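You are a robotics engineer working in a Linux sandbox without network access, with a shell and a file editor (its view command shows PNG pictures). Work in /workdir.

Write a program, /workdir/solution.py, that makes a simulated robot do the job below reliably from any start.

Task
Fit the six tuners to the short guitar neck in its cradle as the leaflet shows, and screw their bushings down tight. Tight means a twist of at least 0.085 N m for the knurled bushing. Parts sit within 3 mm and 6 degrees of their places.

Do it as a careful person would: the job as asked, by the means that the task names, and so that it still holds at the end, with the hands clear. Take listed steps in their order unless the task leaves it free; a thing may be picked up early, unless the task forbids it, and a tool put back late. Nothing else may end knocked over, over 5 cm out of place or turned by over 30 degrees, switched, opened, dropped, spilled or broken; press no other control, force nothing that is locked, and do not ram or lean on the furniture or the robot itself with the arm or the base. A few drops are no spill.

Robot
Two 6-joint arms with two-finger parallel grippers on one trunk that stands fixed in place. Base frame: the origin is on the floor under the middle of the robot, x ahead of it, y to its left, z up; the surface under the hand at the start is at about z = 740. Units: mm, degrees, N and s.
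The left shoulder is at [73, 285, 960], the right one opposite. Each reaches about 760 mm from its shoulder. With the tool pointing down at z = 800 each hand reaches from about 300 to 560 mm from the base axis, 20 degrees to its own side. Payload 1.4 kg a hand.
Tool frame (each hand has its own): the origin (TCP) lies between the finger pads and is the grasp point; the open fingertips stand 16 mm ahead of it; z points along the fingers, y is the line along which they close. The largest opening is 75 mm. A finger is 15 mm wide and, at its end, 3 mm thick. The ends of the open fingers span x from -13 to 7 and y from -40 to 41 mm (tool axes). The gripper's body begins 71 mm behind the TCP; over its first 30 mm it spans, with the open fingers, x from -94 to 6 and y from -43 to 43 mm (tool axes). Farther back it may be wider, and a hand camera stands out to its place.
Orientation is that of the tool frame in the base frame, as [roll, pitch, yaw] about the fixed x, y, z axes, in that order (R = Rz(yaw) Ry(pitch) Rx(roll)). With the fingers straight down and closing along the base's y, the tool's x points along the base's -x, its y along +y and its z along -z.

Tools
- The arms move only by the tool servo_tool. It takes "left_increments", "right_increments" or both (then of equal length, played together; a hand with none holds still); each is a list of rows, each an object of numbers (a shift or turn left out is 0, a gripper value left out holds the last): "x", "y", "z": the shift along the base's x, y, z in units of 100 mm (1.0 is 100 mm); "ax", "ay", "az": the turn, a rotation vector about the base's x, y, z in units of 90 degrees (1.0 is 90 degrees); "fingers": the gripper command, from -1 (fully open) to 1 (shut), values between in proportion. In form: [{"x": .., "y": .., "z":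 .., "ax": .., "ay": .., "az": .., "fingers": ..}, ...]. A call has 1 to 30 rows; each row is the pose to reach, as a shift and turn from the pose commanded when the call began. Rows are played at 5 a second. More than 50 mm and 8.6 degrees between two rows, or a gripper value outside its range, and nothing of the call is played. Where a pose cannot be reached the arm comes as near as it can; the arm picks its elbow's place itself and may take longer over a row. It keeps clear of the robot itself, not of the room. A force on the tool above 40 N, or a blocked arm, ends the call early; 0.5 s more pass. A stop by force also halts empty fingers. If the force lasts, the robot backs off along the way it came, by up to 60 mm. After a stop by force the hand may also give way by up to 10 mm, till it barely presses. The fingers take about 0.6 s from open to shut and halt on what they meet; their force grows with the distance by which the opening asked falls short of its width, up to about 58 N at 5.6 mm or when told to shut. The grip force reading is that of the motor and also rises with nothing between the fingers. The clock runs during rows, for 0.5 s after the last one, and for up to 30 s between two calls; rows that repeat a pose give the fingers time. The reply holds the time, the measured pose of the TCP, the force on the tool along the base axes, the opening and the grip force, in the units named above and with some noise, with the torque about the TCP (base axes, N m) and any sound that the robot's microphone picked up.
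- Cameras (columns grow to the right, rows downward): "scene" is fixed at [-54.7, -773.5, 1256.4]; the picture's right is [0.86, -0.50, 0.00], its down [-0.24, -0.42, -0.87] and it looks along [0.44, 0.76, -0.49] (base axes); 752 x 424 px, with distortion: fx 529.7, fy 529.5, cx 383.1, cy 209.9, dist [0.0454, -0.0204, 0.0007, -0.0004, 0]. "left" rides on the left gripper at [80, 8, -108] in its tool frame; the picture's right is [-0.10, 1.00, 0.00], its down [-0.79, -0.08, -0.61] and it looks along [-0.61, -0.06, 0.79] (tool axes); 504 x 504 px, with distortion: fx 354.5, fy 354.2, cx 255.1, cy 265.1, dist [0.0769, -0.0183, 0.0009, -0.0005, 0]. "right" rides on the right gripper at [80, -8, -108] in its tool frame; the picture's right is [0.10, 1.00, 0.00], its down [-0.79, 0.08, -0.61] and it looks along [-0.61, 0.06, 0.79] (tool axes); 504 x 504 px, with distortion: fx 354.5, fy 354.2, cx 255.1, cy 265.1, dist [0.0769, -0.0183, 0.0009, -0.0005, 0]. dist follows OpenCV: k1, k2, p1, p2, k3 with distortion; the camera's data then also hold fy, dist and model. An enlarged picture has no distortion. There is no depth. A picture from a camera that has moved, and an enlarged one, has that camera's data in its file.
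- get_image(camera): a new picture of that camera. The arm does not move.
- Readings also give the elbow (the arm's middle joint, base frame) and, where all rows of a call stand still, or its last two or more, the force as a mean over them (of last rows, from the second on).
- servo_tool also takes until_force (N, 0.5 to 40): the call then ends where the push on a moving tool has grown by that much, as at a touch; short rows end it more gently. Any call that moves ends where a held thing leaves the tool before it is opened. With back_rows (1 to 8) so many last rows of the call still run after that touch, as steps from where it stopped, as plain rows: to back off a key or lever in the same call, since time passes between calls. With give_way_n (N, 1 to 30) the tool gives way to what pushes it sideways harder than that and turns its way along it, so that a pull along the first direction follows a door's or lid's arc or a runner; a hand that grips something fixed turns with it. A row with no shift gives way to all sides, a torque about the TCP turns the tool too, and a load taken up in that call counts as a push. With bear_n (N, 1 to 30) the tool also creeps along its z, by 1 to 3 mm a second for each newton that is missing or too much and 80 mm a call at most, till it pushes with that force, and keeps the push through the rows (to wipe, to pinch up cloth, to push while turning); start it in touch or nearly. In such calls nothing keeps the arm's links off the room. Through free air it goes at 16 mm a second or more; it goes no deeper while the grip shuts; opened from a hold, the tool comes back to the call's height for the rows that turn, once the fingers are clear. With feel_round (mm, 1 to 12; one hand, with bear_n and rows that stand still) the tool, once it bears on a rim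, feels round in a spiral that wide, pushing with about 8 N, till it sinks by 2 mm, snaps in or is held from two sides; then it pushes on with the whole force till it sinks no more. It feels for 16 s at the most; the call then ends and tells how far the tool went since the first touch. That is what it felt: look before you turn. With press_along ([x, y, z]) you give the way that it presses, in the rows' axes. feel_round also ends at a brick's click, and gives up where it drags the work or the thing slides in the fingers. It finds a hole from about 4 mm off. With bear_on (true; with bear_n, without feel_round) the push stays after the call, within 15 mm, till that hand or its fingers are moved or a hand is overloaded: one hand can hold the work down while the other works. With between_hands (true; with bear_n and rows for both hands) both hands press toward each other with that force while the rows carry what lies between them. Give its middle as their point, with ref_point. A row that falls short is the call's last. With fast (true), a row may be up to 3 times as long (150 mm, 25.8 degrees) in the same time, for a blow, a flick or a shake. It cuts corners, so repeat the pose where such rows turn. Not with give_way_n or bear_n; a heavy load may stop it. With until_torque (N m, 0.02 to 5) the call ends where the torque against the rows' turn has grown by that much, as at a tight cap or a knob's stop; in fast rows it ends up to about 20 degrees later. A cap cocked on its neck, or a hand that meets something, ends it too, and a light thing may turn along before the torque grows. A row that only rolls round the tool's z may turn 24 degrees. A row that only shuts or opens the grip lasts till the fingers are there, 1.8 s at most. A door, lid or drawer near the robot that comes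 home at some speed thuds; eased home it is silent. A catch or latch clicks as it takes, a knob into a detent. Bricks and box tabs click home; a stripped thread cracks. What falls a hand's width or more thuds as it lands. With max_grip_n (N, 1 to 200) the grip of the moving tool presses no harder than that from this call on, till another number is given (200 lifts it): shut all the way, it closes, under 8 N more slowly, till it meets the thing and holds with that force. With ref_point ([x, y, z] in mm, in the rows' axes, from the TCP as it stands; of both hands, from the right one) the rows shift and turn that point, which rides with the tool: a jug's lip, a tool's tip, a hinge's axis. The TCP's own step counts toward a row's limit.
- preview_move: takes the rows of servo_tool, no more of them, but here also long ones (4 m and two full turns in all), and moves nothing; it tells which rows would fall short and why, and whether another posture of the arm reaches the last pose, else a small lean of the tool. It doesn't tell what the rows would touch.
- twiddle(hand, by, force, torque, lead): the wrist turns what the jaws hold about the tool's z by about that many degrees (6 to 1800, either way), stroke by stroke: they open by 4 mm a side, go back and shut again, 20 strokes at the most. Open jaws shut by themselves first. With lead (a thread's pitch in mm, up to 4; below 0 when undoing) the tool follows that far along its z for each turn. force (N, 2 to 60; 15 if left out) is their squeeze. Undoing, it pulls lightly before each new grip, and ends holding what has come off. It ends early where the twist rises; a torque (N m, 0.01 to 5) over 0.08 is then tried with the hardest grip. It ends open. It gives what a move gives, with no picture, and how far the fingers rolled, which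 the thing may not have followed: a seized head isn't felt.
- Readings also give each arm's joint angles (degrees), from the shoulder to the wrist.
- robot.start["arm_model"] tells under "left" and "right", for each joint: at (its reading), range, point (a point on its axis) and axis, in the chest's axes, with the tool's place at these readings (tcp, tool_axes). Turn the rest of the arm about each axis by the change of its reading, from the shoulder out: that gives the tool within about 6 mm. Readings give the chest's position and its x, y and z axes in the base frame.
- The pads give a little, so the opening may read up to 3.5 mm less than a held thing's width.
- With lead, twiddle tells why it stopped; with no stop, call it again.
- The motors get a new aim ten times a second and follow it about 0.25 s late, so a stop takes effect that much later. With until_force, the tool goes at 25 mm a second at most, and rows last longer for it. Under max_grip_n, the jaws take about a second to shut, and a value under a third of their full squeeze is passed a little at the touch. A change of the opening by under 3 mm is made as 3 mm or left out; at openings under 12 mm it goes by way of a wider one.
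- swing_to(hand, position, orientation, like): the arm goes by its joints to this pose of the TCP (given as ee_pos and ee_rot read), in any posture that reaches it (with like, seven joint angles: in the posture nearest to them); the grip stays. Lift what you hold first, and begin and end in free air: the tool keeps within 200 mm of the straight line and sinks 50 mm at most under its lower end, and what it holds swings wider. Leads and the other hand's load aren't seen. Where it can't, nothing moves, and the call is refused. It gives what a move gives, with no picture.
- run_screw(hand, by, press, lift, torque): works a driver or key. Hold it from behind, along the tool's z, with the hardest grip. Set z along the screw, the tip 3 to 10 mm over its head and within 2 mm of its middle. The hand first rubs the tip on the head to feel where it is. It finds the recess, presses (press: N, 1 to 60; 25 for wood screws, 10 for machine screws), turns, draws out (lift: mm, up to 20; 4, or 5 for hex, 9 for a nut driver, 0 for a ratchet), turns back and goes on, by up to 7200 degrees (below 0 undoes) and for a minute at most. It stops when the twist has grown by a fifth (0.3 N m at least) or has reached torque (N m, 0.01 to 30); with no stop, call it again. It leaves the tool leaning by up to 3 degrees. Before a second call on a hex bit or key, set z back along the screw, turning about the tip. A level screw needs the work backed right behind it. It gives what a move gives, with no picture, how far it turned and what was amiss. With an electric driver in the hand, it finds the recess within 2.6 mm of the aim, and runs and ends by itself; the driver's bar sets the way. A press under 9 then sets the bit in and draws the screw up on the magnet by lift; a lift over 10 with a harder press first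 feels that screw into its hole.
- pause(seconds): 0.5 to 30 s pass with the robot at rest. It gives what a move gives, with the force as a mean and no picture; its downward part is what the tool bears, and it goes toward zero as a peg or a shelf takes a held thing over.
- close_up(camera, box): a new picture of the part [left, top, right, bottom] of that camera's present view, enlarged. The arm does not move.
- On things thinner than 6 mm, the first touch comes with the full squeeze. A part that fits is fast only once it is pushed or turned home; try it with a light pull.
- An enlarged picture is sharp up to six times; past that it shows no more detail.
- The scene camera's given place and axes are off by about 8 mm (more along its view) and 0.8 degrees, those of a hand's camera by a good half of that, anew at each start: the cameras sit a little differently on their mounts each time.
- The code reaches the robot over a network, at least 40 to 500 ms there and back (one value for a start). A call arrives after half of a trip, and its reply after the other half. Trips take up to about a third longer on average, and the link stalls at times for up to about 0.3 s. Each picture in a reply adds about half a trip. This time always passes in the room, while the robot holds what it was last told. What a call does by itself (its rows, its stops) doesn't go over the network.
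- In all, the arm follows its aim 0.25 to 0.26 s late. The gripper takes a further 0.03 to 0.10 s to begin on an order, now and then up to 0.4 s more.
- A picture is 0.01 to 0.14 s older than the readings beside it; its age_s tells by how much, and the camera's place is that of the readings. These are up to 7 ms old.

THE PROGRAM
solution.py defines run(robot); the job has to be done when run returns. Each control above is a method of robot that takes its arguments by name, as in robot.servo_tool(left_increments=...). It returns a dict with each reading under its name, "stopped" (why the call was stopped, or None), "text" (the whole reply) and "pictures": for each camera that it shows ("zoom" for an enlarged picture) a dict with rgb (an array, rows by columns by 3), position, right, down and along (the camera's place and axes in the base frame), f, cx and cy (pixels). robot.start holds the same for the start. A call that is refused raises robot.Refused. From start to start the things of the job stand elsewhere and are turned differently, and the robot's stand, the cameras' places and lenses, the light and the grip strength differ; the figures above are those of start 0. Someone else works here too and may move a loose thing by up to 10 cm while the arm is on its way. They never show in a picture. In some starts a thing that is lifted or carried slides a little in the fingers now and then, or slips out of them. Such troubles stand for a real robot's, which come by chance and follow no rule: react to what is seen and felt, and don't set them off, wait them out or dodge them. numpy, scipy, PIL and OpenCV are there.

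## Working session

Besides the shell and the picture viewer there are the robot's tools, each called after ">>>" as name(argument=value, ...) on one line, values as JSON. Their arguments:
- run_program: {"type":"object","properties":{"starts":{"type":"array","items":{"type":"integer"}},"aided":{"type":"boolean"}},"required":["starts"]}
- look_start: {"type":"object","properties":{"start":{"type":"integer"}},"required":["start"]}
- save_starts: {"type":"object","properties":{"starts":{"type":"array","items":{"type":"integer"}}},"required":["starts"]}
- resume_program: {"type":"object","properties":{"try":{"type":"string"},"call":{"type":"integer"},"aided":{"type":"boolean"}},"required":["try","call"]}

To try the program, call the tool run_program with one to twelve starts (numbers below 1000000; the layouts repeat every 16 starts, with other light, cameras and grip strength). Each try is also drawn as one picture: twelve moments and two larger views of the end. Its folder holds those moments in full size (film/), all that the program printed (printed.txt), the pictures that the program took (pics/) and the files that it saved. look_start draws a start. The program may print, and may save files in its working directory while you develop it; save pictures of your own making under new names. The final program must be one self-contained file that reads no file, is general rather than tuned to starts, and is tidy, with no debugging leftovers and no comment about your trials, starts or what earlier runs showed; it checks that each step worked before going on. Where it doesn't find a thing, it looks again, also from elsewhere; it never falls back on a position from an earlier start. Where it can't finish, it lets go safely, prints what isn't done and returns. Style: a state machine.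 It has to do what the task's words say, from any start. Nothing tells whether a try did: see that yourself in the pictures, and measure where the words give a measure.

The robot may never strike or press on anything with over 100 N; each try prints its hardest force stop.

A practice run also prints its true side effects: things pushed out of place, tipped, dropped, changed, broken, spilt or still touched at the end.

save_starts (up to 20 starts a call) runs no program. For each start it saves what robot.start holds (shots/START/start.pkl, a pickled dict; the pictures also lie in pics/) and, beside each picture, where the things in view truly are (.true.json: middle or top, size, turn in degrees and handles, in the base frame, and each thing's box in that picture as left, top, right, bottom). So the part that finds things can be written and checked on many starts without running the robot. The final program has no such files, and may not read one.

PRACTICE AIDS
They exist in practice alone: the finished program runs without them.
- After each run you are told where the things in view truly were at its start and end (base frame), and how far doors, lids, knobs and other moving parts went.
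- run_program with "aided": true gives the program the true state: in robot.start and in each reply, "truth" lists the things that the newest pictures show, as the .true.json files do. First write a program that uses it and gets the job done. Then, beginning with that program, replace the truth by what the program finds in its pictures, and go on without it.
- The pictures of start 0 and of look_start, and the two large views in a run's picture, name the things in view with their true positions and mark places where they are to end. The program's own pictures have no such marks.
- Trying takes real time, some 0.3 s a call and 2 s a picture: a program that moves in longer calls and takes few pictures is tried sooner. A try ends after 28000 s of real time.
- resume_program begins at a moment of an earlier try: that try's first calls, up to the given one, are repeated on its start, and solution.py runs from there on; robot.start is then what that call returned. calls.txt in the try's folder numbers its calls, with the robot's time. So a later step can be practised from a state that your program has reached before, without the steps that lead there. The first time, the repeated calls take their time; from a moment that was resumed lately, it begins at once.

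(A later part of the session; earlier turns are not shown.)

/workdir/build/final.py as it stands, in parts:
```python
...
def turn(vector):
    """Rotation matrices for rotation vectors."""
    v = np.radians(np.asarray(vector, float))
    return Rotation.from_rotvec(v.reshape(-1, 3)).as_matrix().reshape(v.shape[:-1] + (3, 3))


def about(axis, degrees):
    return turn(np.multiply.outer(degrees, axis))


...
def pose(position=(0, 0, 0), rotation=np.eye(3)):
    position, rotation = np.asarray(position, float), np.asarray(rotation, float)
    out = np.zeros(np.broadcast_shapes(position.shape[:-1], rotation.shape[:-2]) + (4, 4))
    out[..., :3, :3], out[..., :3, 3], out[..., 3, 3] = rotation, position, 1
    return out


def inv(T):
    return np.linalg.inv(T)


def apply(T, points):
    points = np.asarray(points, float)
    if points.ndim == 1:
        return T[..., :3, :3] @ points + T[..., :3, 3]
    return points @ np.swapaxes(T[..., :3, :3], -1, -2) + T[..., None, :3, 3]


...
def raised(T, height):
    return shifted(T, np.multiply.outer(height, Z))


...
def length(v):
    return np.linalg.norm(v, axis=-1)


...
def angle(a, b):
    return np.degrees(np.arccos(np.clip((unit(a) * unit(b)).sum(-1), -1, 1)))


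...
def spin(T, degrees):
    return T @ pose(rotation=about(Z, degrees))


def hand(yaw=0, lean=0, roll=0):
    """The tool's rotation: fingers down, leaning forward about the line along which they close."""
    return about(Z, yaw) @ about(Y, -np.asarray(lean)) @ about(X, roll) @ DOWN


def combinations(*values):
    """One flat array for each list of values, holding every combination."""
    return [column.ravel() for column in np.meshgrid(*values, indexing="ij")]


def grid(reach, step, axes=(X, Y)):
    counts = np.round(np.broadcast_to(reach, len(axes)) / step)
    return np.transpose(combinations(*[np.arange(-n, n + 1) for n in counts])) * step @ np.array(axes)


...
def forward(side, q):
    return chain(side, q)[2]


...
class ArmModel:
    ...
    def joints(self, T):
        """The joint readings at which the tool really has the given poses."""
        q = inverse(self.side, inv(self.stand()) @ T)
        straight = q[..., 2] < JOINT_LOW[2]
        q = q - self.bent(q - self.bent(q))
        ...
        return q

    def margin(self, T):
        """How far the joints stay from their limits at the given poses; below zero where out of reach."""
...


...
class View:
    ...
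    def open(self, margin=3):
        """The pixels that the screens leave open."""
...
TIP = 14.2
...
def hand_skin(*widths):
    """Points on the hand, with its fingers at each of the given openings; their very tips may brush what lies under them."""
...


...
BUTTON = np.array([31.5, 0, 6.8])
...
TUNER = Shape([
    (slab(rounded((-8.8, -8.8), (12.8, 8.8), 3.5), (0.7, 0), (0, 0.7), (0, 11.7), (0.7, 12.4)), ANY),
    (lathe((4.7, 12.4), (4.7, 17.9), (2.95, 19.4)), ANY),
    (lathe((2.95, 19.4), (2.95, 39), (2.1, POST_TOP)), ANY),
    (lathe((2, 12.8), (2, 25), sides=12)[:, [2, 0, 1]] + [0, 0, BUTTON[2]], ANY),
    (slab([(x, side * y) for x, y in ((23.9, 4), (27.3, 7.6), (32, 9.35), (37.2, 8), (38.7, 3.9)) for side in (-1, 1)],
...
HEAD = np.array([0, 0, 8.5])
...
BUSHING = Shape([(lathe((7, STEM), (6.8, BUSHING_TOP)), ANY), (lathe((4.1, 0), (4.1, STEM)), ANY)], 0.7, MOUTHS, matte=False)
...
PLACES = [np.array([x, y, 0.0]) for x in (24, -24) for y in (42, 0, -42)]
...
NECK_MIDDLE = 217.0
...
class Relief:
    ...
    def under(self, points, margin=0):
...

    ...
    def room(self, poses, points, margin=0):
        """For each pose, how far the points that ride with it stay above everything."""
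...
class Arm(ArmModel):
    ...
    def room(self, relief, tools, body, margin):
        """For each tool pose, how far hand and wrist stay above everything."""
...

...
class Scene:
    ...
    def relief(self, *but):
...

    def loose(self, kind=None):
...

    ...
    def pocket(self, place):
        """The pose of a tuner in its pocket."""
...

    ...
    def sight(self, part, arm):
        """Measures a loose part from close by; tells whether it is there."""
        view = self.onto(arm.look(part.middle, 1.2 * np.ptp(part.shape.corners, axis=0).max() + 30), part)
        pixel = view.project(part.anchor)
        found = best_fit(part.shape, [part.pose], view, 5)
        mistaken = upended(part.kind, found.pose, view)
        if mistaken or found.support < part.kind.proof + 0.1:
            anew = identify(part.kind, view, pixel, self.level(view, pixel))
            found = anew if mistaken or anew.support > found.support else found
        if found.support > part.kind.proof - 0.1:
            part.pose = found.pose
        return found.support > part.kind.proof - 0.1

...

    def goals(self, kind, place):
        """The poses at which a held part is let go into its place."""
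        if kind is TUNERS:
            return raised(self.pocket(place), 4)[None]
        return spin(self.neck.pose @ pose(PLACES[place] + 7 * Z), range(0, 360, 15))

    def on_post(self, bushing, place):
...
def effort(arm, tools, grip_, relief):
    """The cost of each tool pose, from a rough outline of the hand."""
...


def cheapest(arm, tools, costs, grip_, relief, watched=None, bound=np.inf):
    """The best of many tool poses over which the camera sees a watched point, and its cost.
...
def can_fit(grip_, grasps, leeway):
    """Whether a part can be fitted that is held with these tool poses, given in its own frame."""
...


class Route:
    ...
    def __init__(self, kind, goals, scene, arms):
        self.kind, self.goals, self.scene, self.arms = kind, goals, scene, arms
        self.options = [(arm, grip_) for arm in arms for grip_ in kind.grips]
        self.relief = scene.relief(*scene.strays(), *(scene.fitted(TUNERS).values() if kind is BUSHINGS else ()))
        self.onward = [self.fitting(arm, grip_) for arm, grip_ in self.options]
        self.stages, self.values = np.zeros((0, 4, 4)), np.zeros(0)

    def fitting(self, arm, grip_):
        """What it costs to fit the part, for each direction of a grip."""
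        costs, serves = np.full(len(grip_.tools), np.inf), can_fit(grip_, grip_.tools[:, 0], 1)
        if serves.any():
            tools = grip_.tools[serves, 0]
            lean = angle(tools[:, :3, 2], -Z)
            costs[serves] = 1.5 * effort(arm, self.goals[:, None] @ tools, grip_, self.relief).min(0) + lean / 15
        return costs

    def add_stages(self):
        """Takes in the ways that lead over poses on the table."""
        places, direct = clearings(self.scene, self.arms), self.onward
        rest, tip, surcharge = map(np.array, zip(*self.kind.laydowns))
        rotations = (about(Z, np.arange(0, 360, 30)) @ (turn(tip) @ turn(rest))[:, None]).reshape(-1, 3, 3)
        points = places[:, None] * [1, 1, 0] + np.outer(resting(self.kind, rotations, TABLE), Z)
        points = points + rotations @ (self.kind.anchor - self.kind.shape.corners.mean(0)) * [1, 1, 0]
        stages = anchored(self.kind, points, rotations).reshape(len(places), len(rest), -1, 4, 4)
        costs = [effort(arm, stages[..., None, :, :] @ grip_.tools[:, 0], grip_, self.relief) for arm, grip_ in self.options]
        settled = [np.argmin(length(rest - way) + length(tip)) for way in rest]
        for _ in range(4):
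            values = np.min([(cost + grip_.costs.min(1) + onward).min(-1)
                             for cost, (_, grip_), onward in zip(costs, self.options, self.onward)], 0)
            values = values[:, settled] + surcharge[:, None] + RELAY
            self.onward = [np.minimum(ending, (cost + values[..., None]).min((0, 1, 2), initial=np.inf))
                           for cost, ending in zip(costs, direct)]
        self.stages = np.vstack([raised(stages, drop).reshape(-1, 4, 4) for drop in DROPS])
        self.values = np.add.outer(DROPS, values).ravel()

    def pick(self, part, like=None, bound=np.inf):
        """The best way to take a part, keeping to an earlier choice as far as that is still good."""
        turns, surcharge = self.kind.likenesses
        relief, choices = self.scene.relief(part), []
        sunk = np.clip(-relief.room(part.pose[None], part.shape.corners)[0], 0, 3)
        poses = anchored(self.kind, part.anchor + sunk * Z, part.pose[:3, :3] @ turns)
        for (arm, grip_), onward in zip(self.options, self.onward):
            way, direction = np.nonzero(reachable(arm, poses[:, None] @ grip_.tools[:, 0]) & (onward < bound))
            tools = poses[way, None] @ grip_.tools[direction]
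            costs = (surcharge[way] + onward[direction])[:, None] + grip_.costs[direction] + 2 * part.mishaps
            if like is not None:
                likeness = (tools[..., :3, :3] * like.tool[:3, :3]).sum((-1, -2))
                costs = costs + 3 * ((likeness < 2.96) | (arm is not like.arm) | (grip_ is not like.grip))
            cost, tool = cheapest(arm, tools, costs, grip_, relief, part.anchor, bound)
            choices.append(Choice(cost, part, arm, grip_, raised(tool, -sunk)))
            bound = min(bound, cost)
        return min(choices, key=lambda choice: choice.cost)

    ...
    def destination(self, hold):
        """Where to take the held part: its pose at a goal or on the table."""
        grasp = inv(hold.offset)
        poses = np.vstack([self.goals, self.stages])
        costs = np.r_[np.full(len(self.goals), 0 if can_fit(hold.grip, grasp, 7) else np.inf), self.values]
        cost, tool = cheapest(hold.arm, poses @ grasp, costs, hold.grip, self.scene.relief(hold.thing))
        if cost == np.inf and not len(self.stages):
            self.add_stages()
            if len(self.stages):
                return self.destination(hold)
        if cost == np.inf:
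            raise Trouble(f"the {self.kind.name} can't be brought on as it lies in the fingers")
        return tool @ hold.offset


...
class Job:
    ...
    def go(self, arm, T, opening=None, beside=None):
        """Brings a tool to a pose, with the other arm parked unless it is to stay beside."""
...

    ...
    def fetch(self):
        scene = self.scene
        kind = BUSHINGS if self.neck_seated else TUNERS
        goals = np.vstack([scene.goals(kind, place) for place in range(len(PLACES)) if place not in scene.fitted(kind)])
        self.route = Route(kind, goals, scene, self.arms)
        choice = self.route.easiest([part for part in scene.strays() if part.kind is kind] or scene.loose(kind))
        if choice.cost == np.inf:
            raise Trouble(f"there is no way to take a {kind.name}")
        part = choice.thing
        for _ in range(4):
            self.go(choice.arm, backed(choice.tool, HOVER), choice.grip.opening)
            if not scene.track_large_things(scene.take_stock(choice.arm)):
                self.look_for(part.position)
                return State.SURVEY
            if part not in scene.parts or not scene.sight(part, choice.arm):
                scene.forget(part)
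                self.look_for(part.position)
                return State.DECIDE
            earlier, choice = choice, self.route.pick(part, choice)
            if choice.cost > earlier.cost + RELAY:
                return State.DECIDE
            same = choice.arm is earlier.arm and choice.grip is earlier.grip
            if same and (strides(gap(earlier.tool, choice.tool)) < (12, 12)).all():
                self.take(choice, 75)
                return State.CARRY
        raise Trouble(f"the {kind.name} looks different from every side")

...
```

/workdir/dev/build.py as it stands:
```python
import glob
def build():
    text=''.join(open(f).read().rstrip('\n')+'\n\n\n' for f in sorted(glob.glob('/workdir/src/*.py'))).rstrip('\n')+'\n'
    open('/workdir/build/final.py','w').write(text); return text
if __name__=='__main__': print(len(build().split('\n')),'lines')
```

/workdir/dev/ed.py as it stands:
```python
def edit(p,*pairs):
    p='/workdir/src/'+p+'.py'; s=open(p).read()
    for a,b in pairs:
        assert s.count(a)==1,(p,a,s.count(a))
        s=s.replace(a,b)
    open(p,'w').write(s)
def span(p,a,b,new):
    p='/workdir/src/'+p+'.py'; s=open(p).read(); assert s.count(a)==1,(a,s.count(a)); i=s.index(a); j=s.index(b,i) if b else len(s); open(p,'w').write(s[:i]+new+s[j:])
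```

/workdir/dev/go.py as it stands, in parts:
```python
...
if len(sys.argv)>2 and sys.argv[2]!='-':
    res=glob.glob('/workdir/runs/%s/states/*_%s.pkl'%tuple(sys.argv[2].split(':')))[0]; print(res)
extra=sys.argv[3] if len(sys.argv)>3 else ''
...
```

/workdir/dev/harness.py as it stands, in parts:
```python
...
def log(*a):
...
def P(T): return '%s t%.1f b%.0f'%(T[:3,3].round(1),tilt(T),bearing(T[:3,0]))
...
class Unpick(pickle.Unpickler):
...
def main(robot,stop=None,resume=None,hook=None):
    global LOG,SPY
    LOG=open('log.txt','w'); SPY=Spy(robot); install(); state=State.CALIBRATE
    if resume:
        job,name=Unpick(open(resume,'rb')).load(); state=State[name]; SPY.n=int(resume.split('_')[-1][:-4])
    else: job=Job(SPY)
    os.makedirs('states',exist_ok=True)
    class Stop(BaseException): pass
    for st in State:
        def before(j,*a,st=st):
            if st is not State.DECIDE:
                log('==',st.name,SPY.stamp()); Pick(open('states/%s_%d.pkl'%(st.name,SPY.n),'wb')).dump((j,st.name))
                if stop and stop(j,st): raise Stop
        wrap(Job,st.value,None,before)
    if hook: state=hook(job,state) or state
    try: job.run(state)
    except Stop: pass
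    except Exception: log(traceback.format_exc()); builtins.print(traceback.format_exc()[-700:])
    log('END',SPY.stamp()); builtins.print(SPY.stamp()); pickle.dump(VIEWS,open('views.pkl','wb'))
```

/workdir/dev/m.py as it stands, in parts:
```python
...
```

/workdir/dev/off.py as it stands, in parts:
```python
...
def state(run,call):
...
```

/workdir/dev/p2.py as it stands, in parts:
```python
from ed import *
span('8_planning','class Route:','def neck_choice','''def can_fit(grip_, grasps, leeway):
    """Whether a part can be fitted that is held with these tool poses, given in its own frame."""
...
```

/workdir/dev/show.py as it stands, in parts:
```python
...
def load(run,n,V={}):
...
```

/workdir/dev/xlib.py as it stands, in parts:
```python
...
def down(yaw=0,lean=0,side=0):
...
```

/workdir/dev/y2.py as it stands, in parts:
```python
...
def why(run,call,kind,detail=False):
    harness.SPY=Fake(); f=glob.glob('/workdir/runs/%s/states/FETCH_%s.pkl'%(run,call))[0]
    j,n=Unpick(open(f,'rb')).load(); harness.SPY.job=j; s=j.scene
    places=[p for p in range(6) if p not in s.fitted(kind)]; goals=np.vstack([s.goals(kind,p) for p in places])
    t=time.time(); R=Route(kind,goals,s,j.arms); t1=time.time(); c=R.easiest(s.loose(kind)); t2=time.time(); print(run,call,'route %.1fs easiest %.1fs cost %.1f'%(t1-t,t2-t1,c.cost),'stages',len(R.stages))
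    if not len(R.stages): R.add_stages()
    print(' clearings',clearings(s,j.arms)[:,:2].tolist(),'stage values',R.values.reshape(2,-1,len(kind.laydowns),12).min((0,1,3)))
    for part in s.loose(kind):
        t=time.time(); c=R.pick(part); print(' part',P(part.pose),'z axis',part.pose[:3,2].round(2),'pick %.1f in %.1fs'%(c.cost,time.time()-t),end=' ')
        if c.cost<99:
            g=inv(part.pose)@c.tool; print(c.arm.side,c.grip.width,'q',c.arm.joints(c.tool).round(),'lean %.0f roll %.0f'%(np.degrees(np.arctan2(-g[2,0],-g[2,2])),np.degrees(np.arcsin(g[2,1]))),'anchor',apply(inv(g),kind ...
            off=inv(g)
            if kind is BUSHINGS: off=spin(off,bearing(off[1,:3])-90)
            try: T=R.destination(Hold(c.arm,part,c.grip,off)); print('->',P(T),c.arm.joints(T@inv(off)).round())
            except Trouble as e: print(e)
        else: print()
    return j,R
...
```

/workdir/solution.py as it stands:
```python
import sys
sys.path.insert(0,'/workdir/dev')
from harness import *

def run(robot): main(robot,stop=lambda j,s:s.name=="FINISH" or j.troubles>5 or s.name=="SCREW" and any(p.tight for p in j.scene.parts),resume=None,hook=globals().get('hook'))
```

View /workdir/tmp/a.png

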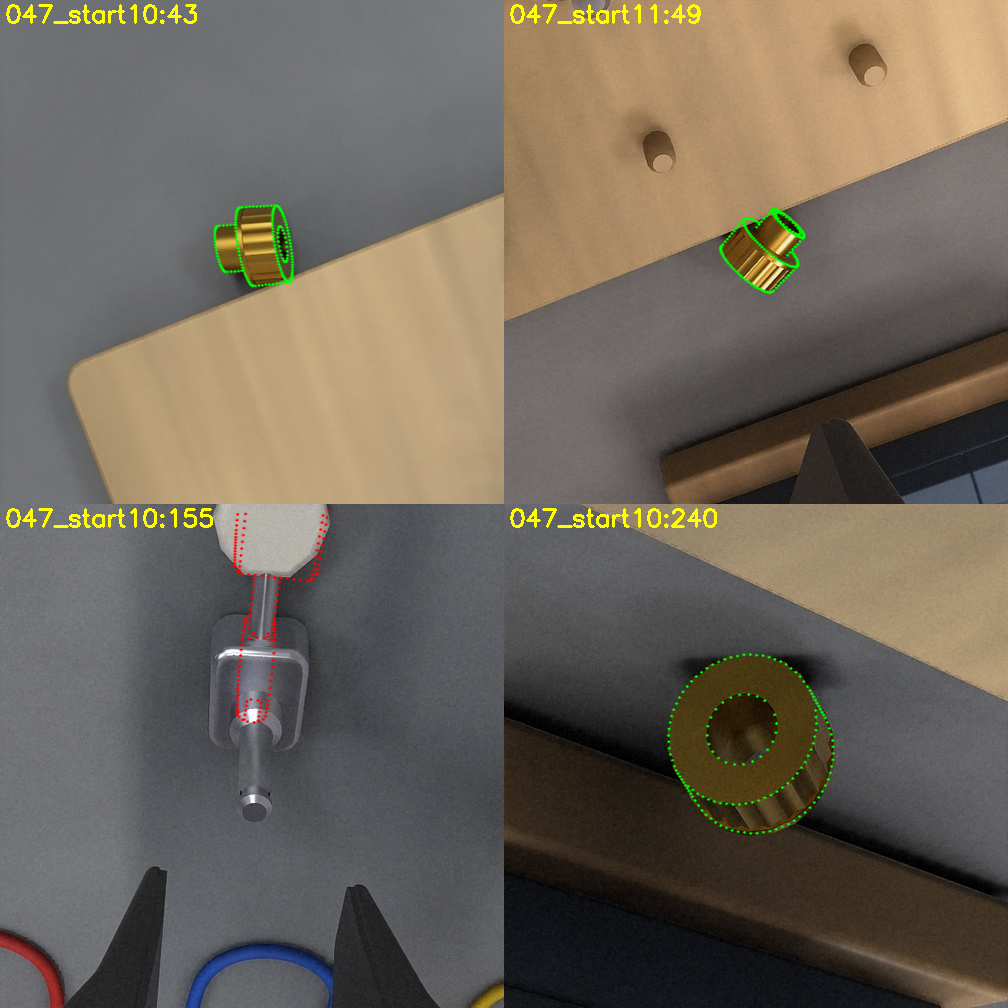

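```bash
cd /workdir/dev; cat > ../src/4b_kinds.py <<'E'


# A family of grasps: tool poses in the part's frame, by direction and by seat, and their costs; the poses with the
# shallowest seats; the leans with which the part can be fitted; the width that the jaws read on it
# and the opening with which they come and go.
Grip = namedtuple("Grip", "tools costs shallow fitting width opening")

# A kind of part: the point by which it is spotted, the edge support that proves it, the ways in which it may lie,
# its grips, the turns (with costs) that leave it much the same to the fingers, and (rest, tilt, cost) for laying it down.
Kind = namedtuple("Kind", "name shape anchor proof rests grips likenesses laydowns")


def grip(centre, width, opening, yaws, leans, seats, rolls=(0,), fitting=()):
    """Grasps round a centre; a seat is how far the fingertips reach past it, how far they lie aside of it, and a cost."""
    yaw, lean, roll = combinations(yaws, leans, rolls)
    depth, aside, cost = np.transpose(seats)
    tools = pose(centre, hand(yaw, lean, roll))[:, None] @ pose(np.c_[aside, 0 * aside, depth - TIP])
    return Grip(tools, np.abs(roll)[:, None] / 5 + cost, tools[:, depth == depth.min()], fitting, width, opening)


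def head_grip():
    """Grasps on a bushing's head; they cost the more, the nearer its flank comes to the edges of the pads."""
    seats = [(depth, aside, abs(aside) / 5) for depth in (0.5, 2, 3.5, 5.5) for aside in (0, 2.5, -2.5)]
    grasps = grip(HEAD, 13, 25, (0,), range(-180, 180, 5), seats, fitting=range(-25, 11))
    x, _, z = np.moveaxis(apply(inv(grasps.tools), HEAD + np.outer((0, 3, -3), Z)), -1, 0)
    bite = np.min([TIP - z, 5.2 - x, 6.8 + x], axis=0)
    insecurity = np.where(bite.max(-1) < 1.5, np.inf, 24 / (bite[..., 0] + bite.max(-1) + 1) - 2)
    return grasps._replace(costs=grasps.costs + insecurity)


def rests(*tips, yaws=range(0, 360, 10)):
    return np.vstack([about(Z, yaws) @ turn(tip) for tip in tips])


TUNERS = Kind(
    "tuner", TUNER, BUTTON, 0.58, [rests(0 * X), rests(90 * X, -90 * X), rests(-90 * Y, 135 * Y)],
    [grip((2, 0, 9), 17, 28, (0, 180), range(-180, 180, 5), [(2, 0, 0), (0.5, 0, 0.75)], fitting=range(-25, 26)),
     grip((0, 0, 28), 5, 18, range(0, 360, 30), range(-90, 91, 5), [(4, 0, 1.5), (2.5, 0, 2.5)])],
    (np.eye(3)[None], np.zeros(1)),
    [(0 * X, 0 * X, 0), (0 * X, 20 * Y, 4), (0 * X, 40 * Y, 8), (0 * X, 20 * X, 6), (0 * X, -20 * X, 6),
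     (90 * X, 0 * X, 2), (-90 * X, 0 * X, 2)])

SPINS = range(0, 360, 15)
ASKEW = np.array([0, 10, -10, 20, -20, 35, -35, 50, -50, 70, -70, 90, -90])
BUSHINGS = Kind(
    "bushing", BUSHING, HEAD, 0.75, [rests(0 * X, 180 * X, yaws=[0]), rests(90 * X, 59 * X, yaws=SPINS)], [head_grip()],
    (rests(*np.outer(ASKEW, X), yaws=SPINS), np.interp(abs(ASKEW), (0, 20, 35, 50, 90), (0, 7, 16, 18, 14)).repeat(len(SPINS))),
    [(rest * Y, tip * Y, cost) for rest, tip, cost in (
        (0, 0, 0), (0, 8, 2), (0, -8, 2), (0, 16, 6), (0, -16, 6), (90, 0, 0), (90, 15, 1), (-90, 0, 0), (-90, -15, 1),
        (180, 0, 0))])

NECK_GRIP = grip((0, NECK_MIDDLE + 10, -3), 47, 66, (-90, 90), (-10, 0, 10),
                 [(depth, aside, (5 - depth) / 2 + abs(aside) / 6) for depth in (5, 0, -4) for aside in (0, -25, 25)],
                 range(-35, 36, 5))
E
cat > p3.py <<'E'
from ed import *
edit('8_planning',
('''        costs, serves = np.full(len(grip_.tools), np.inf), can_fit(grip_, grip_.tools[:, 0], 1)
        if serves.any():
            tools = grip_.tools[serves, 0]
            lean = angle(tools[:, :3, 2], -Z)
            costs[serves] = 1.5 * effort(arm, self.goals[:, None] @ tools, grip_, self.relief).min(0) + lean / 15
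        return costs
''','''        costs, serves = np.full(len(grip_.tools), np.inf), can_fit(grip_, grip_.tools[:, 0], 1)
        tools = grip_.tools[serves, 0]
        poses = self.goals[:, None] @ self.spins
        costs[serves] = 1.5 * effort(arm, poses[:, :, None] @ tools, grip_, self.relief).min((0, 1))
        return costs + angle(grip_.tools[:, 0, :3, 2], -Z) / 15
'''),
('''        self.options = [(arm, grip_) for arm in arms for grip_ in kind.grips]
''','''        self.options = [(arm, grip_) for arm in arms for grip_ in kind.grips]
        self.spins = pose(rotation=kind.likenesses[0][kind.likenesses[1] == 0])
'''),
('''        costs = [effort(arm, stages[..., None, :, :] @ grip_.tools[:, 0], grip_, self.relief) for arm, grip_ in self.options]
''','''        costs = [effort(arm, stages[..., None, None, :, :] @ grip_.shallow, grip_, self.relief).min(-1)
                 for arm, grip_ in self.options]
'''),
('''        sunk = np.clip(-relief.room(part.pose[None], part.shape.corners)[0], 0, 3)
''','''        corners = apply(part.pose, part.shape.corners)
        sunk = np.clip((relief.under(corners[:, None] + grid(5, 5)).min(1) - corners[:, 2]).max(), 0, 3)
'''),
('''        poses = np.vstack([self.goals, self.stages])
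        costs = np.r_[np.full(len(self.goals), 0 if can_fit(hold.grip, grasp, 7) else np.inf), self.values]
        cost, tool = cheapest(hold.arm, poses @ grasp, costs, hold.grip, self.scene.relief(hold.thing))
''','''        tools = np.vstack([self.goals, self.stages])[:, None] @ self.spins @ grasp
        costs = np.r_[np.full(len(self.goals), 0 if can_fit(hold.grip, grasp, 7) else np.inf), self.values]
        cost, tool = cheapest(hold.arm, tools, costs.repeat(len(self.spins)), hold.grip, self.scene.relief(hold.thing))
'''))
edit('7_scene',
('''    def goals(self, kind, place):
        """The poses at which a held part is let go into its place."""
        if kind is TUNERS:
            return raised(self.pocket(place), 4)[None]
        return spin(self.neck.pose @ pose(PLACES[place] + 7 * Z), range(0, 360, 15))
''','''    def goal(self, kind, place):
        """The pose at which a held part is let go into its place."""
        return raised(self.pocket(place), 4) if kind is TUNERS else self.neck.pose @ pose(PLACES[place] + 7 * Z)
'''),
('''            found = anew if mistaken or anew.support > found.support else found
''','''            found = anew if mistaken or anew.support > max(found.support, part.kind.proof) else found
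'''))
edit('9_job',
('''        goals = np.vstack([scene.goals(kind, place) for''','''        goals = np.array([scene.goal(kind, place) for'''))
E
python3 p3.py; sed -i 's/np.vstack(\[s.goals(kind,p)/np.array([s.goal(kind,p)/' y2.py; python3 build.py; time python3 y2.py 047_start4:298:T 047_start11:530:B 047_start10:540:B 047_start6:726:B 047_start13:517:B 047_start2:517:B 2>&1 | cut -c1-250
```

```text
2202 lines
047_start4 298 route 0.2s easiest 4.4s cost 9.0 stages 840
 clearings [[518.552742074568, -334.35661862141956], [408.55298875309006, -334.5895761583549], [628.5313174381425, -324.1236835098044], [417.0069754008353, 395.42996475117405], [407.3458451526069, 235.40914559839396]] stage values [ 7.  11.  15.  13.
 part [ 294.3 -261.3  746.3] t91.7 b-132 z axis [ 0.7 -0.7 -0. ] pick 9.0 in 0.1s right 5 q [-10.  55.  93.  66. -16.  29.] lean 60 roll -0 anchor [ 18.4 -31.5   6.6] -> [400.5 235.4 740. ] t0.0 b0 [ 48.  67.  66.  -0. -36. -23.]
047_start11 530 route 0.1s easiest 5.2s cost 22.9 stages 1200
 clearings [[467.1957757524928, -434.57162891345183], [357.1961800077133, -434.86985028272824], [575.2162660466197, 295.72390967117934], [555.5145609168453, 185.67009185925866], [306.03058931655113, -5.006985720988652]] stage values [ 7.1  9.1  9.1 1
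 part [ 418.8 -218.1  744.8] t89.7 b122 z axis [0.8 0.5 0. ] pick 22.9 in 1.3s right 13 q [ 8. 61. 68. 72.  2. 68.] lean -5 roll 70 anchor [-2.5 -0.  -0.5] -> [308.8  -0.2 747. ] t90.0 b150 [ 58.  29. 130.   2.   3. -92.]
047_start10 540 route 0.1s easiest 7.9s cost 19.7 stages 1200
 clearings [[477.1343108934192, 145.45728425983035], [476.48100010760834, 425.45652208918085], [476.8776530847078, 255.4569848356466], [508.13752793905917, -284.47154767962104], [487.3909414817503, 35.480916212078746]] stage values [ 7.1  9.1  9.1 13
 part [327.4 -42.4 744.9] t90.0 b54 z axis [ 0.8 -0.6  0. ] pick 20.9 in 3.7s right 13 q [  28.   46.   99.   48.  -44. -111.] lean -45 roll -10 anchor [-2.5  0.  -0.5] -> [ 508.1 -283.   741.1] t16.0 b74 [ 16.  70.  55.  67.  27. -52.]
 part [ 443.4 -203.   745.1] t92.6 b-105 z axis [-1.   0.3 -0.1] pick 19.7 in 1.2s right 13 q [  1.  34. 123.   4. -42. -68.] lean -5 roll 90 anchor [ 0.   0.  -0.5] -> [487.4  30.  747. ] t90.0 b-0 [41. 61. 62. 36. 15. 39.]
047_start6 726 route 0.1s easiest 2.7s cost 22.6 stages 1200
 clearings [[397.7980857505317, -234.14473727511736], [507.7980507086562, -234.23253939002834], [558.221081334193, 295.7273817196122], [558.3088834491039, 405.7273466777367], [558.133279219282, 185.72741676148766]] stage values [ 7.1  9.1  9.1 13.1 1
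 part [611.9 -25.9 751.3] t179.8 b-0 z axis [ 0.  0. -1.] pick 22.6 in 0.4s right 13 q [ 19.  66.  66.   7. -31. -27.] lean -130 roll 0 anchor [ 2.5  0.  -0.5] -> [ 400.5 -238.7  749.7] t105.0 b120 [ -5.  52.  91.  53. -21.  54.]
047_start13 517 route 0.1s easiest 4.1s cost 18.4 stages 1200
 clearings [[487.8544354717363, -385.23610329089934], [377.85445610244244, -385.30347357318783], [577.4318231849854, 304.8188884383617], [577.4991934672739, 194.81890906906784], [307.59111267303695, 44.653573781686376]] stage values [ 7.1  9.1  9.1 1
 part [ 757.3 -302.3  739.6] t0.9 b-0 z axis [0. 0. 1.] pick 18.4 in 0.2s right 13 q [-0. 86. 28. 15. -0. -4.] lean 55 roll 0 anchor [ 0.  -0.  -0.5] -> [ 487.5 -384.6  740.6] t8.0 b-75 [ 2. 47. 97. 28. 46. 67.]
Traceback (most recent call last):
  File "/workdir/dev/y2.py", line 22, in <module>
    run,call,k=a.split(':'); why(run,call,dict(T=TUNERS,B=BUSHINGS)[k])
                             ~~~^^^^^^^^^^^^^^^^^^^^^^^^^^^^^^^^^^^^^^^
  File "/workdir/dev/y2.py", line 4, in why
    harness.SPY=Fake(); f=glob.glob('/workdir/runs/%s/states/FETCH_%s.pkl'%(run,call))[0]
                          ~~~~~~~~~~~~~~~~~~~~~~~~~~~~~~~~~~~~~~~~~~~~~~~~~~~~~~~~~~~~^^^
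IndexError: list index out of range
real	0m34.293s
user	0m34.363s
sys	0m1.796s
```

```bash
cd /workdir/dev; python3 - <<'E'
from ed import *
edit('4b_kinds',('(0, 7, 16, 18, 14)','(0, 7, 34, 36, 30)'))
p='/workdir/dev/harness.py'; s=open(p).read()
s=s.replace("""        job,name=Unpick(open(resume,'rb')).load(); state""","""        if not isinstance(resume,str):
            def off(f):
                j,_=Unpick(open(f,'rb')).load(); return sum(length(forward(a.side,a.q)[:3,3]-robot.start[a.side+'_ee_pos']) for a in j.arms)
            resume=min(resume,key=off); log('resume',resume,off(resume))
        job,name=Unpick(open(resume,'rb')).load(); state""")
open(p,'w').write(s)
p='/workdir/dev/go.py'; s=open(p).read()
s=s.replace("res=glob.glob('/workdir/runs/%s/states/*_%s.pkl'%tuple(sys.argv[2].split(':')))[0]; print(res)","res=[sorted(glob.glob('/workdir/runs/%s/states/*_%s.pkl'%tuple(a.split(':'))),key=lambda f:'FETCH' not in f)[0] for a in sys.argv[2].split(',')]; print(res)")
open(p,'w').write(s)
E
python3 build.py; python3 y2.py 047_start11:530:B 047_start10:540:B  2>&1 | cut -c1-250; tail -22 ../runs/047_start13/log.txt | cut -c1-200; grep -n "==\|PRINT" ../runs/047_start10/log.txt | tail -12;  grep -n "==\|PRINT" ../runs/047_start6/log.txt | sed -n '/660/,$p' | head
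```

```text
2202 lines
047_start11 530 route 0.1s easiest 6.0s cost 39.9 stages 1200
 clearings [[467.1957757524928, -434.57162891345183], [357.1961800077133, -434.86985028272824], [575.2162660466197, 295.72390967117934], [555.5145609168453, 185.67009185925866], [306.03058931655113, -5.006985720988652]] stage values [ 7.1  9.1  9.1 1
 part [ 418.8 -218.1  744.8] t89.7 b122 z axis [0.8 0.5 0. ] pick 39.9 in 1.9s right 13 q [ 8. 61. 68. 72.  2. 68.] lean -5 roll 70 anchor [-2.5 -0.  -0.5] -> [308.8  -0.2 747. ] t90.0 b150 [ 58.  29. 130.   2.   3. -92.]
047_start10 540 route 0.2s easiest 5.3s cost 20.9 stages 1200
 clearings [[477.1343108934192, 145.45728425983035], [476.48100010760834, 425.45652208918085], [476.8776530847078, 255.4569848356466], [508.13752793905917, -284.47154767962104], [487.3909414817503, 35.480916212078746]] stage values [ 7.1  9.1  9.1 13
 part [327.4 -42.4 744.9] t90.0 b54 z axis [ 0.8 -0.6  0. ] pick 20.9 in 1.9s right 13 q [  28.   46.   99.   48.  -44. -111.] lean -45 roll -10 anchor [-2.5  0.  -0.5] -> [ 508.1 -283.   741.1] t16.0 b74 [ 16.  70.  55.  67.  27. -52.]
 part [ 443.4 -203.   745.1] t92.6 b-105 z axis [-1.   0.3 -0.1] pick 35.7 in 1.5s right 13 q [  1.  34. 123.   4. -42. -68.] lean -5 roll 90 anchor [ 0.   0.  -0.5] -> [487.4  30.  747. ] t90.0 b-0 [41. 61. 62. 36. 15. 39.]
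  track NECK True v217 N0.82 [418.7 -55.9 790.2] t0.5 b0 moved [0.5 0.1 0.3 0.1 0.5 0.1]
  track NECK True v217 N0.82 [418.8 -55.9 789.8] t0.0 b-0 moved [ 0.1  0.   0.1  0.   0.  -0.1]
  check_bushing 5 v217 N0.82 [394.8 -55.8 789.8] t0.1 b-0 | bush[393, -55, 798] y-77 t0
  check_bushing 7 v217 N0.82 [442.6 -14.5 791.7] t0.1 b-0 | bush[441, -12, 798] y-72 t0
  check_bushing 5 v217 N0.82 [395.4 -97.7 789.8] t0.1 b-0 | bush[393, -96, 798] y-75 t0
  check_bushing 7 v217 N0.82 [442.  -56.1 791.7] t0.4 b-0 | bush[441, -54, 798] y-27 t0
  check_bushing 7 v217 N0.82 [442.  -97.8 791.7] t0.1 b-0 | bush[441, -96, 798] y-1 t0
== FETCH [530 t=930 real=2067 pics=218]
PRINT Trouble in FETCH: there is no way to take a bushing
== RECOVER [530 t=930 real=2073 pics=218]
== INSPECT [531 t=939 real=2081 pics=218]
  track NECK True v218 N0.82 [418.4 -55.2 789.7] t0.5 b0 moved [-0.4  0.7 -0.  -0.5  0.2  0. ]
  track NECK True v218 N0.82 [418.4 -55.4 789.7] t0.0 b0 moved [ 0.  -0.2 -0.  -0.   0.   0.1]
  check_bushing 5 v218 N0.82 [394.5 -55.6 789.7] t0.2 b0 | bush[393, -55, 798] y-77 t0
  check_bushing 7 v218 N0.82 [442.1 -14.  791.7] t0.2 b0 | bush[441, -12, 798] y-72 t0
  check_bushing 5 v218 N0.82 [395.1 -97.4 789.7] t0.1 b0 | bush[393, -96, 798] y-75 t0
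  check_bushing 7 v218 N0.82 [441.7 -55.5 791.7] t0.3 b0 | bush[441, -54, 798] y-27 t0
  check_bushing 7 v218 N0.82 [441.6 -97.2 791.7] t0.1 b0 | bush[441, -96, 798] y-1 t0
== FETCH [533 t=942 real=2087 pics=219]
PRINT Trouble in FETCH: there is no way to take a bushing
== RECOVER [533 t=942 real=2094 pics=219]
END [533 t=942 real=2094 pics=219]
444:== CARRY [558 t=1261 real=2515 pics=244]
446:PRINT Trouble in CARRY: the bushing can't be brought on as it lies in the fingers
447:== RECOVER [559 t=1261 real=2518 pics=245]
448:== INSPECT [568 t=1282 real=2550 pics=245]
455:== SEARCH [570 t=1285 real=2557 pics=246]
459:== FETCH [574 t=1290 real=2574 pics=249]
465:== CARRY [584 t=1320 real=2619 pics=252]
467:PRINT Trouble in CARRY: the bushing can't be brought on as it lies in the fingers
468:== RECOVER [585 t=1320 real=2620 pics=253]
469:== CARRY [586 t=1324 real=2627 pics=253]
471:PRINT Trouble in CARRY: the bushing can't be brought on as it lies in the fingers
472:== RECOVER [587 t=1324 real=2628 pics=254]
528:== FETCH [660 t=1414 real=2908 pics=295]
534:== CARRY [670 t=1430 real=2924 pics=298]
537:== SET_BUSHING [672 t=1434 real=2930 pics=299]
547:== FETCH [684 t=1448 real=2952 pics=303]
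553:== SEARCH [689 t=1455 real=2983 pics=307]
555:== SEARCH [692 t=1473 real=2991 pics=308]
559:== FETCH [697 t=1484 real=3008 pics=311]
564:PRINT Trouble in FETCH: the jaws closed on 7 mm instead of 13
565:== RECOVER [706 t=1508 real=3027 pics=314]
566:== INSPECT [708 t=1513 real=3033 pics=314]
```

```bash
cd /workdir; python3 dev/go.py '=s.name in("FINISH","SCREW","LAY_NECK") or j.troubles>2' 047_start13:517,047_start11:530,047_start10:540,047_start6:697,047_start4:298,047_start8:229 'import harness
harness.VERBOSE=2
def hook(j,s): j.troubles=0'
```

```text
['/workdir/runs/047_start13/states/FETCH_517.pkl', '/workdir/runs/047_start11/states/FETCH_530.pkl', '/workdir/runs/047_start10/states/FETCH_540.pkl', '/workdir/runs/047_start6/states/FETCH_697.pkl', '/workdir/runs/047_start4/states/FETCH_298.pkl', '/workdir/runs/047_start8/states/FETCH_229.pkl']
```

>>> resume_program(try="047_start13", call=517, aided=true)

```text
start 13: the program ran to its end; ended at 971 s after 30 calls; force stops 0; side effects: none; picture: runs/048_start13/film.png
truly, at the start (base frame, mm): short guitar neck middle [566.0, 180.0, 753.0], turned -97.0 degrees; sealed tuner middle [367.0, -169.0, 769.0], turned 37.0 degrees; sealed tuner middle [708.0, -308.0, 760.0], turned 125.0 degrees; sealed tuner middle [437.0, -260.0, 769.0], turned 180.0 degrees; sealed tuner middle [498.0, -284.0, 769.0], turned 72.0 degrees; sealed tuner middle [328.0, -80.0, 760.0], turned 35.0 degrees; sealed tuner middle [631.0, -204.0, 760.0], turned -63.0 degrees; knurled bushing middle [759.0, -302.0, 746.0], turned -97.0 degrees; knurled bushing middle [293.0, -283.0, 746.0], turned -34.0 degrees; knurled bushing middle [492.0, -236.0, 755.0], turned -32.0 degrees; knurled bushing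 middle [456.0, -154.0, 746.0], turned -42.0 degrees; knurled bushing middle [517.0, -144.0, 746.0], turned -85.0 degrees; knurled bushing middle [606.0, -253.0, 746.0], turned -61.0 degrees; neck cradle middle [417.0, 170.0, 765.0], turned -90.0 degrees; red plug middle [519.0, -600.0, 746.0], turned 90.0 degrees; red patch lead middle [539.0, -517.0, 743.0]
truly, at the end (base frame, mm): short guitar neck middle [416.0, 163.0, 790.0], turned -90.0 degrees; sealed tuner middle [378.0, -55.0, 785.0], turned 90.0 degrees; sealed tuner middle [456.0, -54.0, 785.0], turned -90.0 degrees; sealed tuner middle [378.0, -96.0, 785.0], turned 90.0 degrees; sealed tuner middle [378.0, -13.0, 785.0], turned 91.0 degrees; sealed tuner middle [456.0, -96.0, 785.0], turned -90.0 degrees; sealed tuner middle [456.0, -13.0, 785.0], turned -91.0 degrees; knurled bushing middle [759.0, -302.0, 746.0], turned -97.0 degrees; knurled bushing middle [393.0, -55.0, 798.0], turned -77.0 degrees; knurled bushing middle [393.0, -96.0, 798.0], turned -75.0 degrees; knurled bushing middle [441.0, -54.0, 798.0], turned -27.0 degrees; knurled bushing middle [441.0, -12.0, 798.0], turned -72.0 degrees; knurled bushing middle [441.0, -96.0, 798.0], turned -1.0 degrees; yellow patch lead middle [703.0, -516.0, 743.0]; blue patch lead middle [621.0, -516.0, 743.0]; tuner board middle [457.0, -235.0, 749.0], turned -90.0 degrees
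truly, parts that move: shipping box right front ear turns from 90 (shut) to 0 (open) degrees: -0 at the start, -0 to -0 on the way, -0 at the end
Trouble in FETCH: a place is out of the right arm's reach
Trouble in FETCH: a place is out of the right arm's reach
Trouble in FETCH: a place is out of the right arm's reach
[547 t=971 real=67 pics=12]
```

```bash
cd /workdir; ls runs | tail -3
```

```text
047_start8
047_start9
048_start13
```

```bash
cd /workdir; cat runs/048_start13/log.txt | cut -c1-200 | head -40; grep -n -A14 "FETCH \[517" runs/047_start13/log.txt | cut -c1-200
```

```text
resume /workdir/runs/047_start13/states/FETCH_517.pkl 2.0820411295565244
== FETCH [517 t=893 real=0 pics=0]
  stock v0 right parts 12 dropped []
  sight True v1 B0.89 [ 757.5 -302.1  736.9] t0.5 b0 moved [-2.6  0.1  0.8] | bush[759, -302, 746] y-97 t0
  take cost 14.8 right w 13 [ 749.1 -302.1  754.5] t125.5 b-180 q [-0. 88. 24. 16. -1. -4.]
       line None by [ 24.5   0.4 -33. ] err [-0.3  1.2  1.   0.1  0.   0.2] F [-10.37  -0.22   2.15]
  track BUSHING True v2 B0.88 [ 759.3 -302.7  736.9] t0.4 b0 moved [ 1.8 -0.6  0.  -0.  -0.1  0. ]
       line None by [  8.8  -1.6 -10.3] err [-0.6  0.3  0.5  0.2  0.1  0. ] F [-2.96  0.01  1.54]
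PRINT Trouble in FETCH: a place is out of the right arm's reach
== RECOVER [523 t=908 real=16 pics=3]
    grip 36.8 w36.7 err [-2.5  0.2 -2.9] F [-2.37  0.06  2.06]
       line None by [-0.   0.1 65. ] err [ 0.5  0.5  0.6  0.  -0.4  0.1] F [ 0.13  0.08 -2.34]
== INSPECT [525 t=913 real=19 pics=3]
  track NECK True v3 N0.81 [419.1 -55.8 790. ] t0.5 b0 moved [ 0.8  0.2  0.1 -0.1  0.5  0.1]
  track NECK True v3 N0.81 [419.1 -55.8 789.7] t0.0 b0 moved [ 0.1 -0.   0.  -0.   0.  -0. ]
  check_bushing 5 v3 N0.81 [395.  -55.7 789.8] t0.2 b0 | bush[393, -55, 798] y-77 t0
  check_bushing 7 v3 N0.81 [442.9 -14.4 791.7] t0.2 b0 | bush[441, -12, 798] y-72 t0
  check_bushing 5 v3 N0.81 [395.7 -97.7 789.8] t0.3 b0 | bush[393, -96, 798] y-75 t0
  check_bushing 5 v3 N0.81 [443.1 -55.6 789.7] t0.2 b0 | bush[441, -54, 798] y-27 t0
  check_bushing 7 v3 N0.81 [442.3 -97.7 791.7] t0.1 b0 | bush[441, -96, 798] y-1 t0
== FETCH [528 t=921 real=27 pics=4]
  stock v4 right parts 12 dropped []
  sight True v5 B0.89 [ 758.3 -301.6  737. ] t0.4 b1 moved [-2.9 -0.2  0.8] | bush[759, -302, 746] y-97 t0
  take cost 15.4 right w 13 [ 749.9 -301.7  754.6] t125.4 b-179 q [-0. 89. 23. 17. -1. -4.]
       line None by [ 22.3   6.2 -31.7] err [ 0.5 -0.4  0.7 -0.  -0.5  0.1] F [-9.8   0.07  1.93]
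  track BUSHING True v6 B0.88 [ 759.6 -303.2  736.9] t0.4 b1 moved [ 1.3 -1.5 -0.1 -0.   0.   0. ]
       line None by [  7.8  -0.9 -10. ] err [-0.9  0.1 -2.9 -0.   0.4 -0. ] F [ 3.08 -0.12 -1.24]
PRINT Trouble in FETCH: a place is out of the right arm's reach
== RECOVER [534 t=938 real=42 pics=7]
    grip 37.2 w37.1 err [-1.1 -0.  -3.7] F [ 3.62 -0.08 -0.36]
       line None by [-0.   0.2 65. ] err [1.2 0.8 1.3 0.  0.  0.1] F [ 3.64 -0.16 -1.48]
== INSPECT [536 t=942 real=44 pics=7]
  track NECK True v7 N0.81 [419.7 -55.4 790.5] t0.4 b0 moved [ 0.6  0.4  0.8  0.1  0.4 -0. ]
  track NECK True v7 N0.82 [419.8 -55.4 789.9] t0.0 b-0 moved [ 0.1 -0.   0.2 -0.  -0.  -0.1]
  check_bushing 5 v7 N0.82 [395.7 -55.3 789.9] t0.2 b-0 | bush[393, -55, 798] y-77 t0
  check_bushing 7 v7 N0.82 [443.7 -13.8 791.9] t0.2 b-0 | bush[441, -12, 798] y-72 t0
  check_bushing 5 v7 N0.82 [396.4 -97.2 789.9] t0.1 b-0 | bush[393, -96, 798] y-75 t0
  check_bushing 5 v7 N0.82 [443.9 -55.2 789.9] t0.2 b-0 | bush[441, -54, 798] y-27 t0
  check_bushing 7 v7 N0.82 [443.  -97.2 791.9] t0.2 b-0 | bush[441, -96, 798] y-1 t0
== FETCH [539 t=951 real=50 pics=8]
399:== FETCH [517 t=893 real=2015 pics=214]
400-  stock v214 right parts 12 dropped []
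401-  sight True v215 B0.89 [ 757.8 -302.8  737. ] t0.5 b0 moved [-2.4  0.1  1. ] | bush[759, -302, 746] y-97 t0
402-  take cost 17.4 right w 13 [ 749.2 -302.8  755.3] t125.4 b-180 q [-0. 88. 24. 16. -1. -4.]
403-  track BUSHING True v216 B0.89 [ 759.3 -304.   737. ] t0.4 b0 moved [ 1.5 -1.1 -0.1 -0.  -0.1  0. ]
404-PRINT Trouble in FETCH: the jaws closed on 0 mm instead of 13
405-== RECOVER [525 t=916 real=2049 pics=217]
406-== INSPECT [527 t=920 real=2053 pics=217]
407-  track NECK True v217 N0.82 [418.7 -55.9 790.2] t0.5 b0 moved [0.5 0.1 0.3 0.1 0.5 0.1]
408-  track NECK True v217 N0.82 [418.8 -55.9 789.8] t0.0 b-0 moved [ 0.1  0.   0.1  0.   0.  -0.1]
409-  check_bushing 5 v217 N0.82 [394.8 -55.8 789.8] t0.1 b-0 | bush[393, -55, 798] y-77 t0
410-  check_bushing 7 v217 N0.82 [442.6 -14.5 791.7] t0.1 b-0 | bush[441, -12, 798] y-72 t0
411-  check_bushing 5 v217 N0.82 [395.4 -97.7 789.8] t0.1 b-0 | bush[393, -96, 798] y-75 t0
412-  check_bushing 7 v217 N0.82 [442.  -56.1 791.7] t0.4 b-0 | bush[441, -54, 798] y-27 t0
413-  check_bushing 7 v217 N0.82 [442.  -97.8 791.7] t0.1 b-0 | bush[441, -96, 798] y-1 t0
```

```bash
cd /workdir/dev; cat > z2.py <<'E'
from off import *
j,n=state('047_start13',517); s=j.scene; arm=j.right; part=s.loose(BUSHINGS)[0]; rel=s.relief(part); g=BUSHINGS.grips[0]
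print(P(part.pose))
for roll in (0,10,-10,15,-15,20,-20,28,-28,35,-35):
    best=[]
    for yaw in range(-45,46,5):
        lean,aside=combinations(np.arange(40,64,1.),(-2.5,0,2.5))
        for x in range(750,790):
            T=pose([x,-302,740])@pose(HEAD,about(Z,yaw)@about(X,roll)@hand(0,lean))@pose(np.c_[aside,0*aside,0*aside+2-TIP])
            ok=(arm.margin(T)>1)
            if ok.any(): ok[ok]=arm.room(rel,T[ok],hand_skin(14,25),2)>1.5
            if not ok.any(): break
            best.append((x,yaw,lean[ok][0],aside[ok][0],arm.joints(T[ok][0]).round()))
    print(roll,max(best,key=lambda b:b[0]) if best else None)
T=pose([0,0,0])@pose(HEAD,hand(0,55))@pose([0,0,2-TIP]); print(apply(T,CAMERA)[:,2].min(),apply(T,CAMERA_ROD)[:,2].min(),apply(T,PALM)[:,2].min())
E
python3 z2.py; python3 m.py 048_start13:1 048_start13:2 047_start13:216 048_start13:6
```

```text
[ 757.3 -302.3  739.6] t0.9 b-0
0 (755, 10, np.float64(54.0), np.float64(0.0), array([ -2.,  88.,  23.,  18., -11., -11.]))
10 (752, -25, np.float64(53.0), np.float64(-2.5), array([ 2., 88., 22., 20., 15., 21.]))
-10 (756, 10, np.float64(53.0), np.float64(-2.5), array([  0.,  88.,  24.,  18.,  -3., -17.]))
15 (757, -20, np.float64(52.0), np.float64(-2.5), array([ 0., 88., 23., 19.,  6., 20.]))
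-15 (757, 15, np.float64(52.0), np.float64(-2.5), array([  1.,  88.,  23.,  18.,  -3., -24.]))
20 None
-20 None
28 None
-28 None
35 None
-35 None
-1.189312948082204 12.485300542627442 44.99730643881158
```

View /workdir/tmp/a.png

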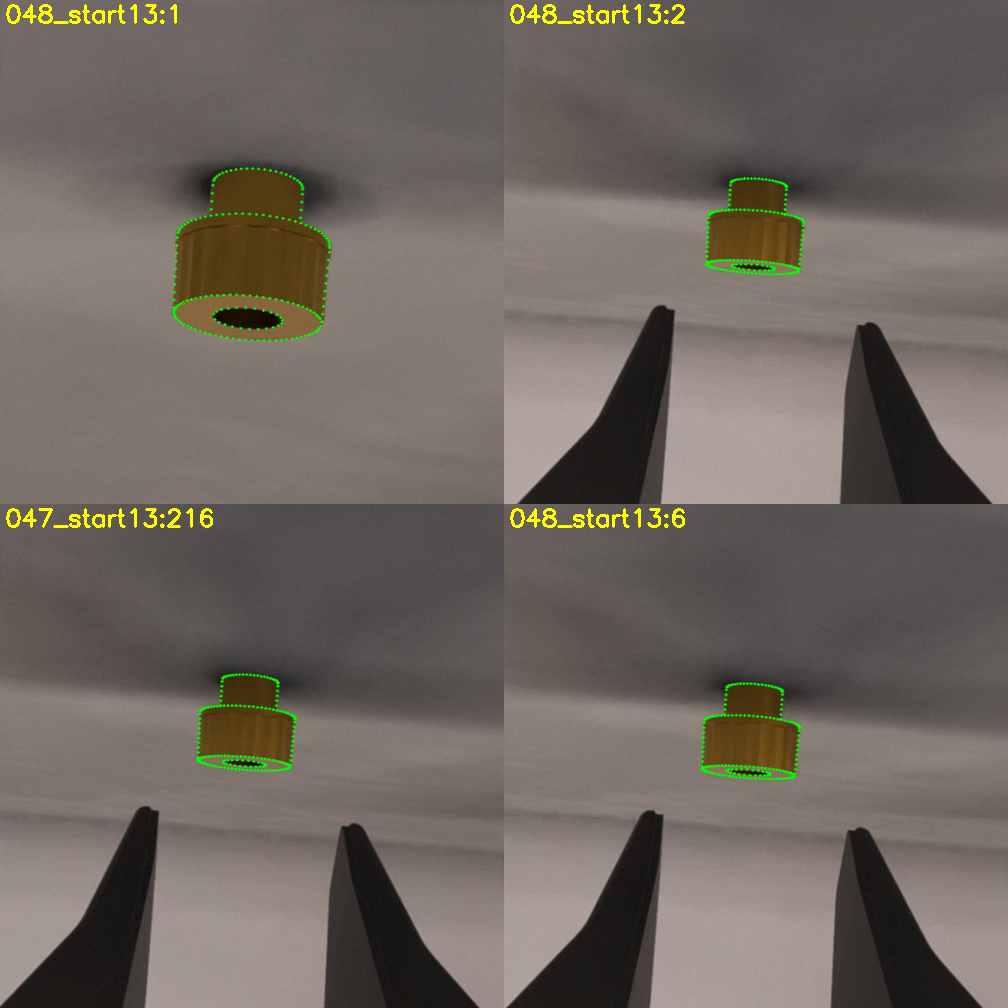

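```bash
cd /workdir; python3 dev/go.py 'FETCH' 047_start13:517 'import harness
harness.VERBOSE=0
def hook(j,s):
    arm=j.right
    for lean,x in ((0,540),(66,700),(60,700),(56,700)):
        def tool(h): return pose([x,-380,TABLE+h],hand(-6,lean))@pose([0,0,-TIP])
        low=(apply(tool(0),hand_skin(25))[:,2].min()-TABLE)
        j.go(arm,tool(70-low),25)
        arm.line(tool(10-low),hold=2)
        for h in np.arange(8,-13,-2.):
            arm.creep(tool(h-low),gain=0,hold=2)
            log("lean",lean,"goal",h,"model clearance %.1f"%(apply(arm.tool(),hand_skin(25))[:,2].min()-TABLE),"tip %.1f"%(apply(arm.tool(),TIP*Z)[2]-TABLE),"F",arm.force,"M",arm.torque,"lean %.1f"%(180-tilt(arm.tool())))
            if arm.force[2]>10: break
        arm.look()
        arm.line(tool(50-low),hold=2)
'
```

```text
['/workdir/runs/047_start13/states/FETCH_517.pkl']
```

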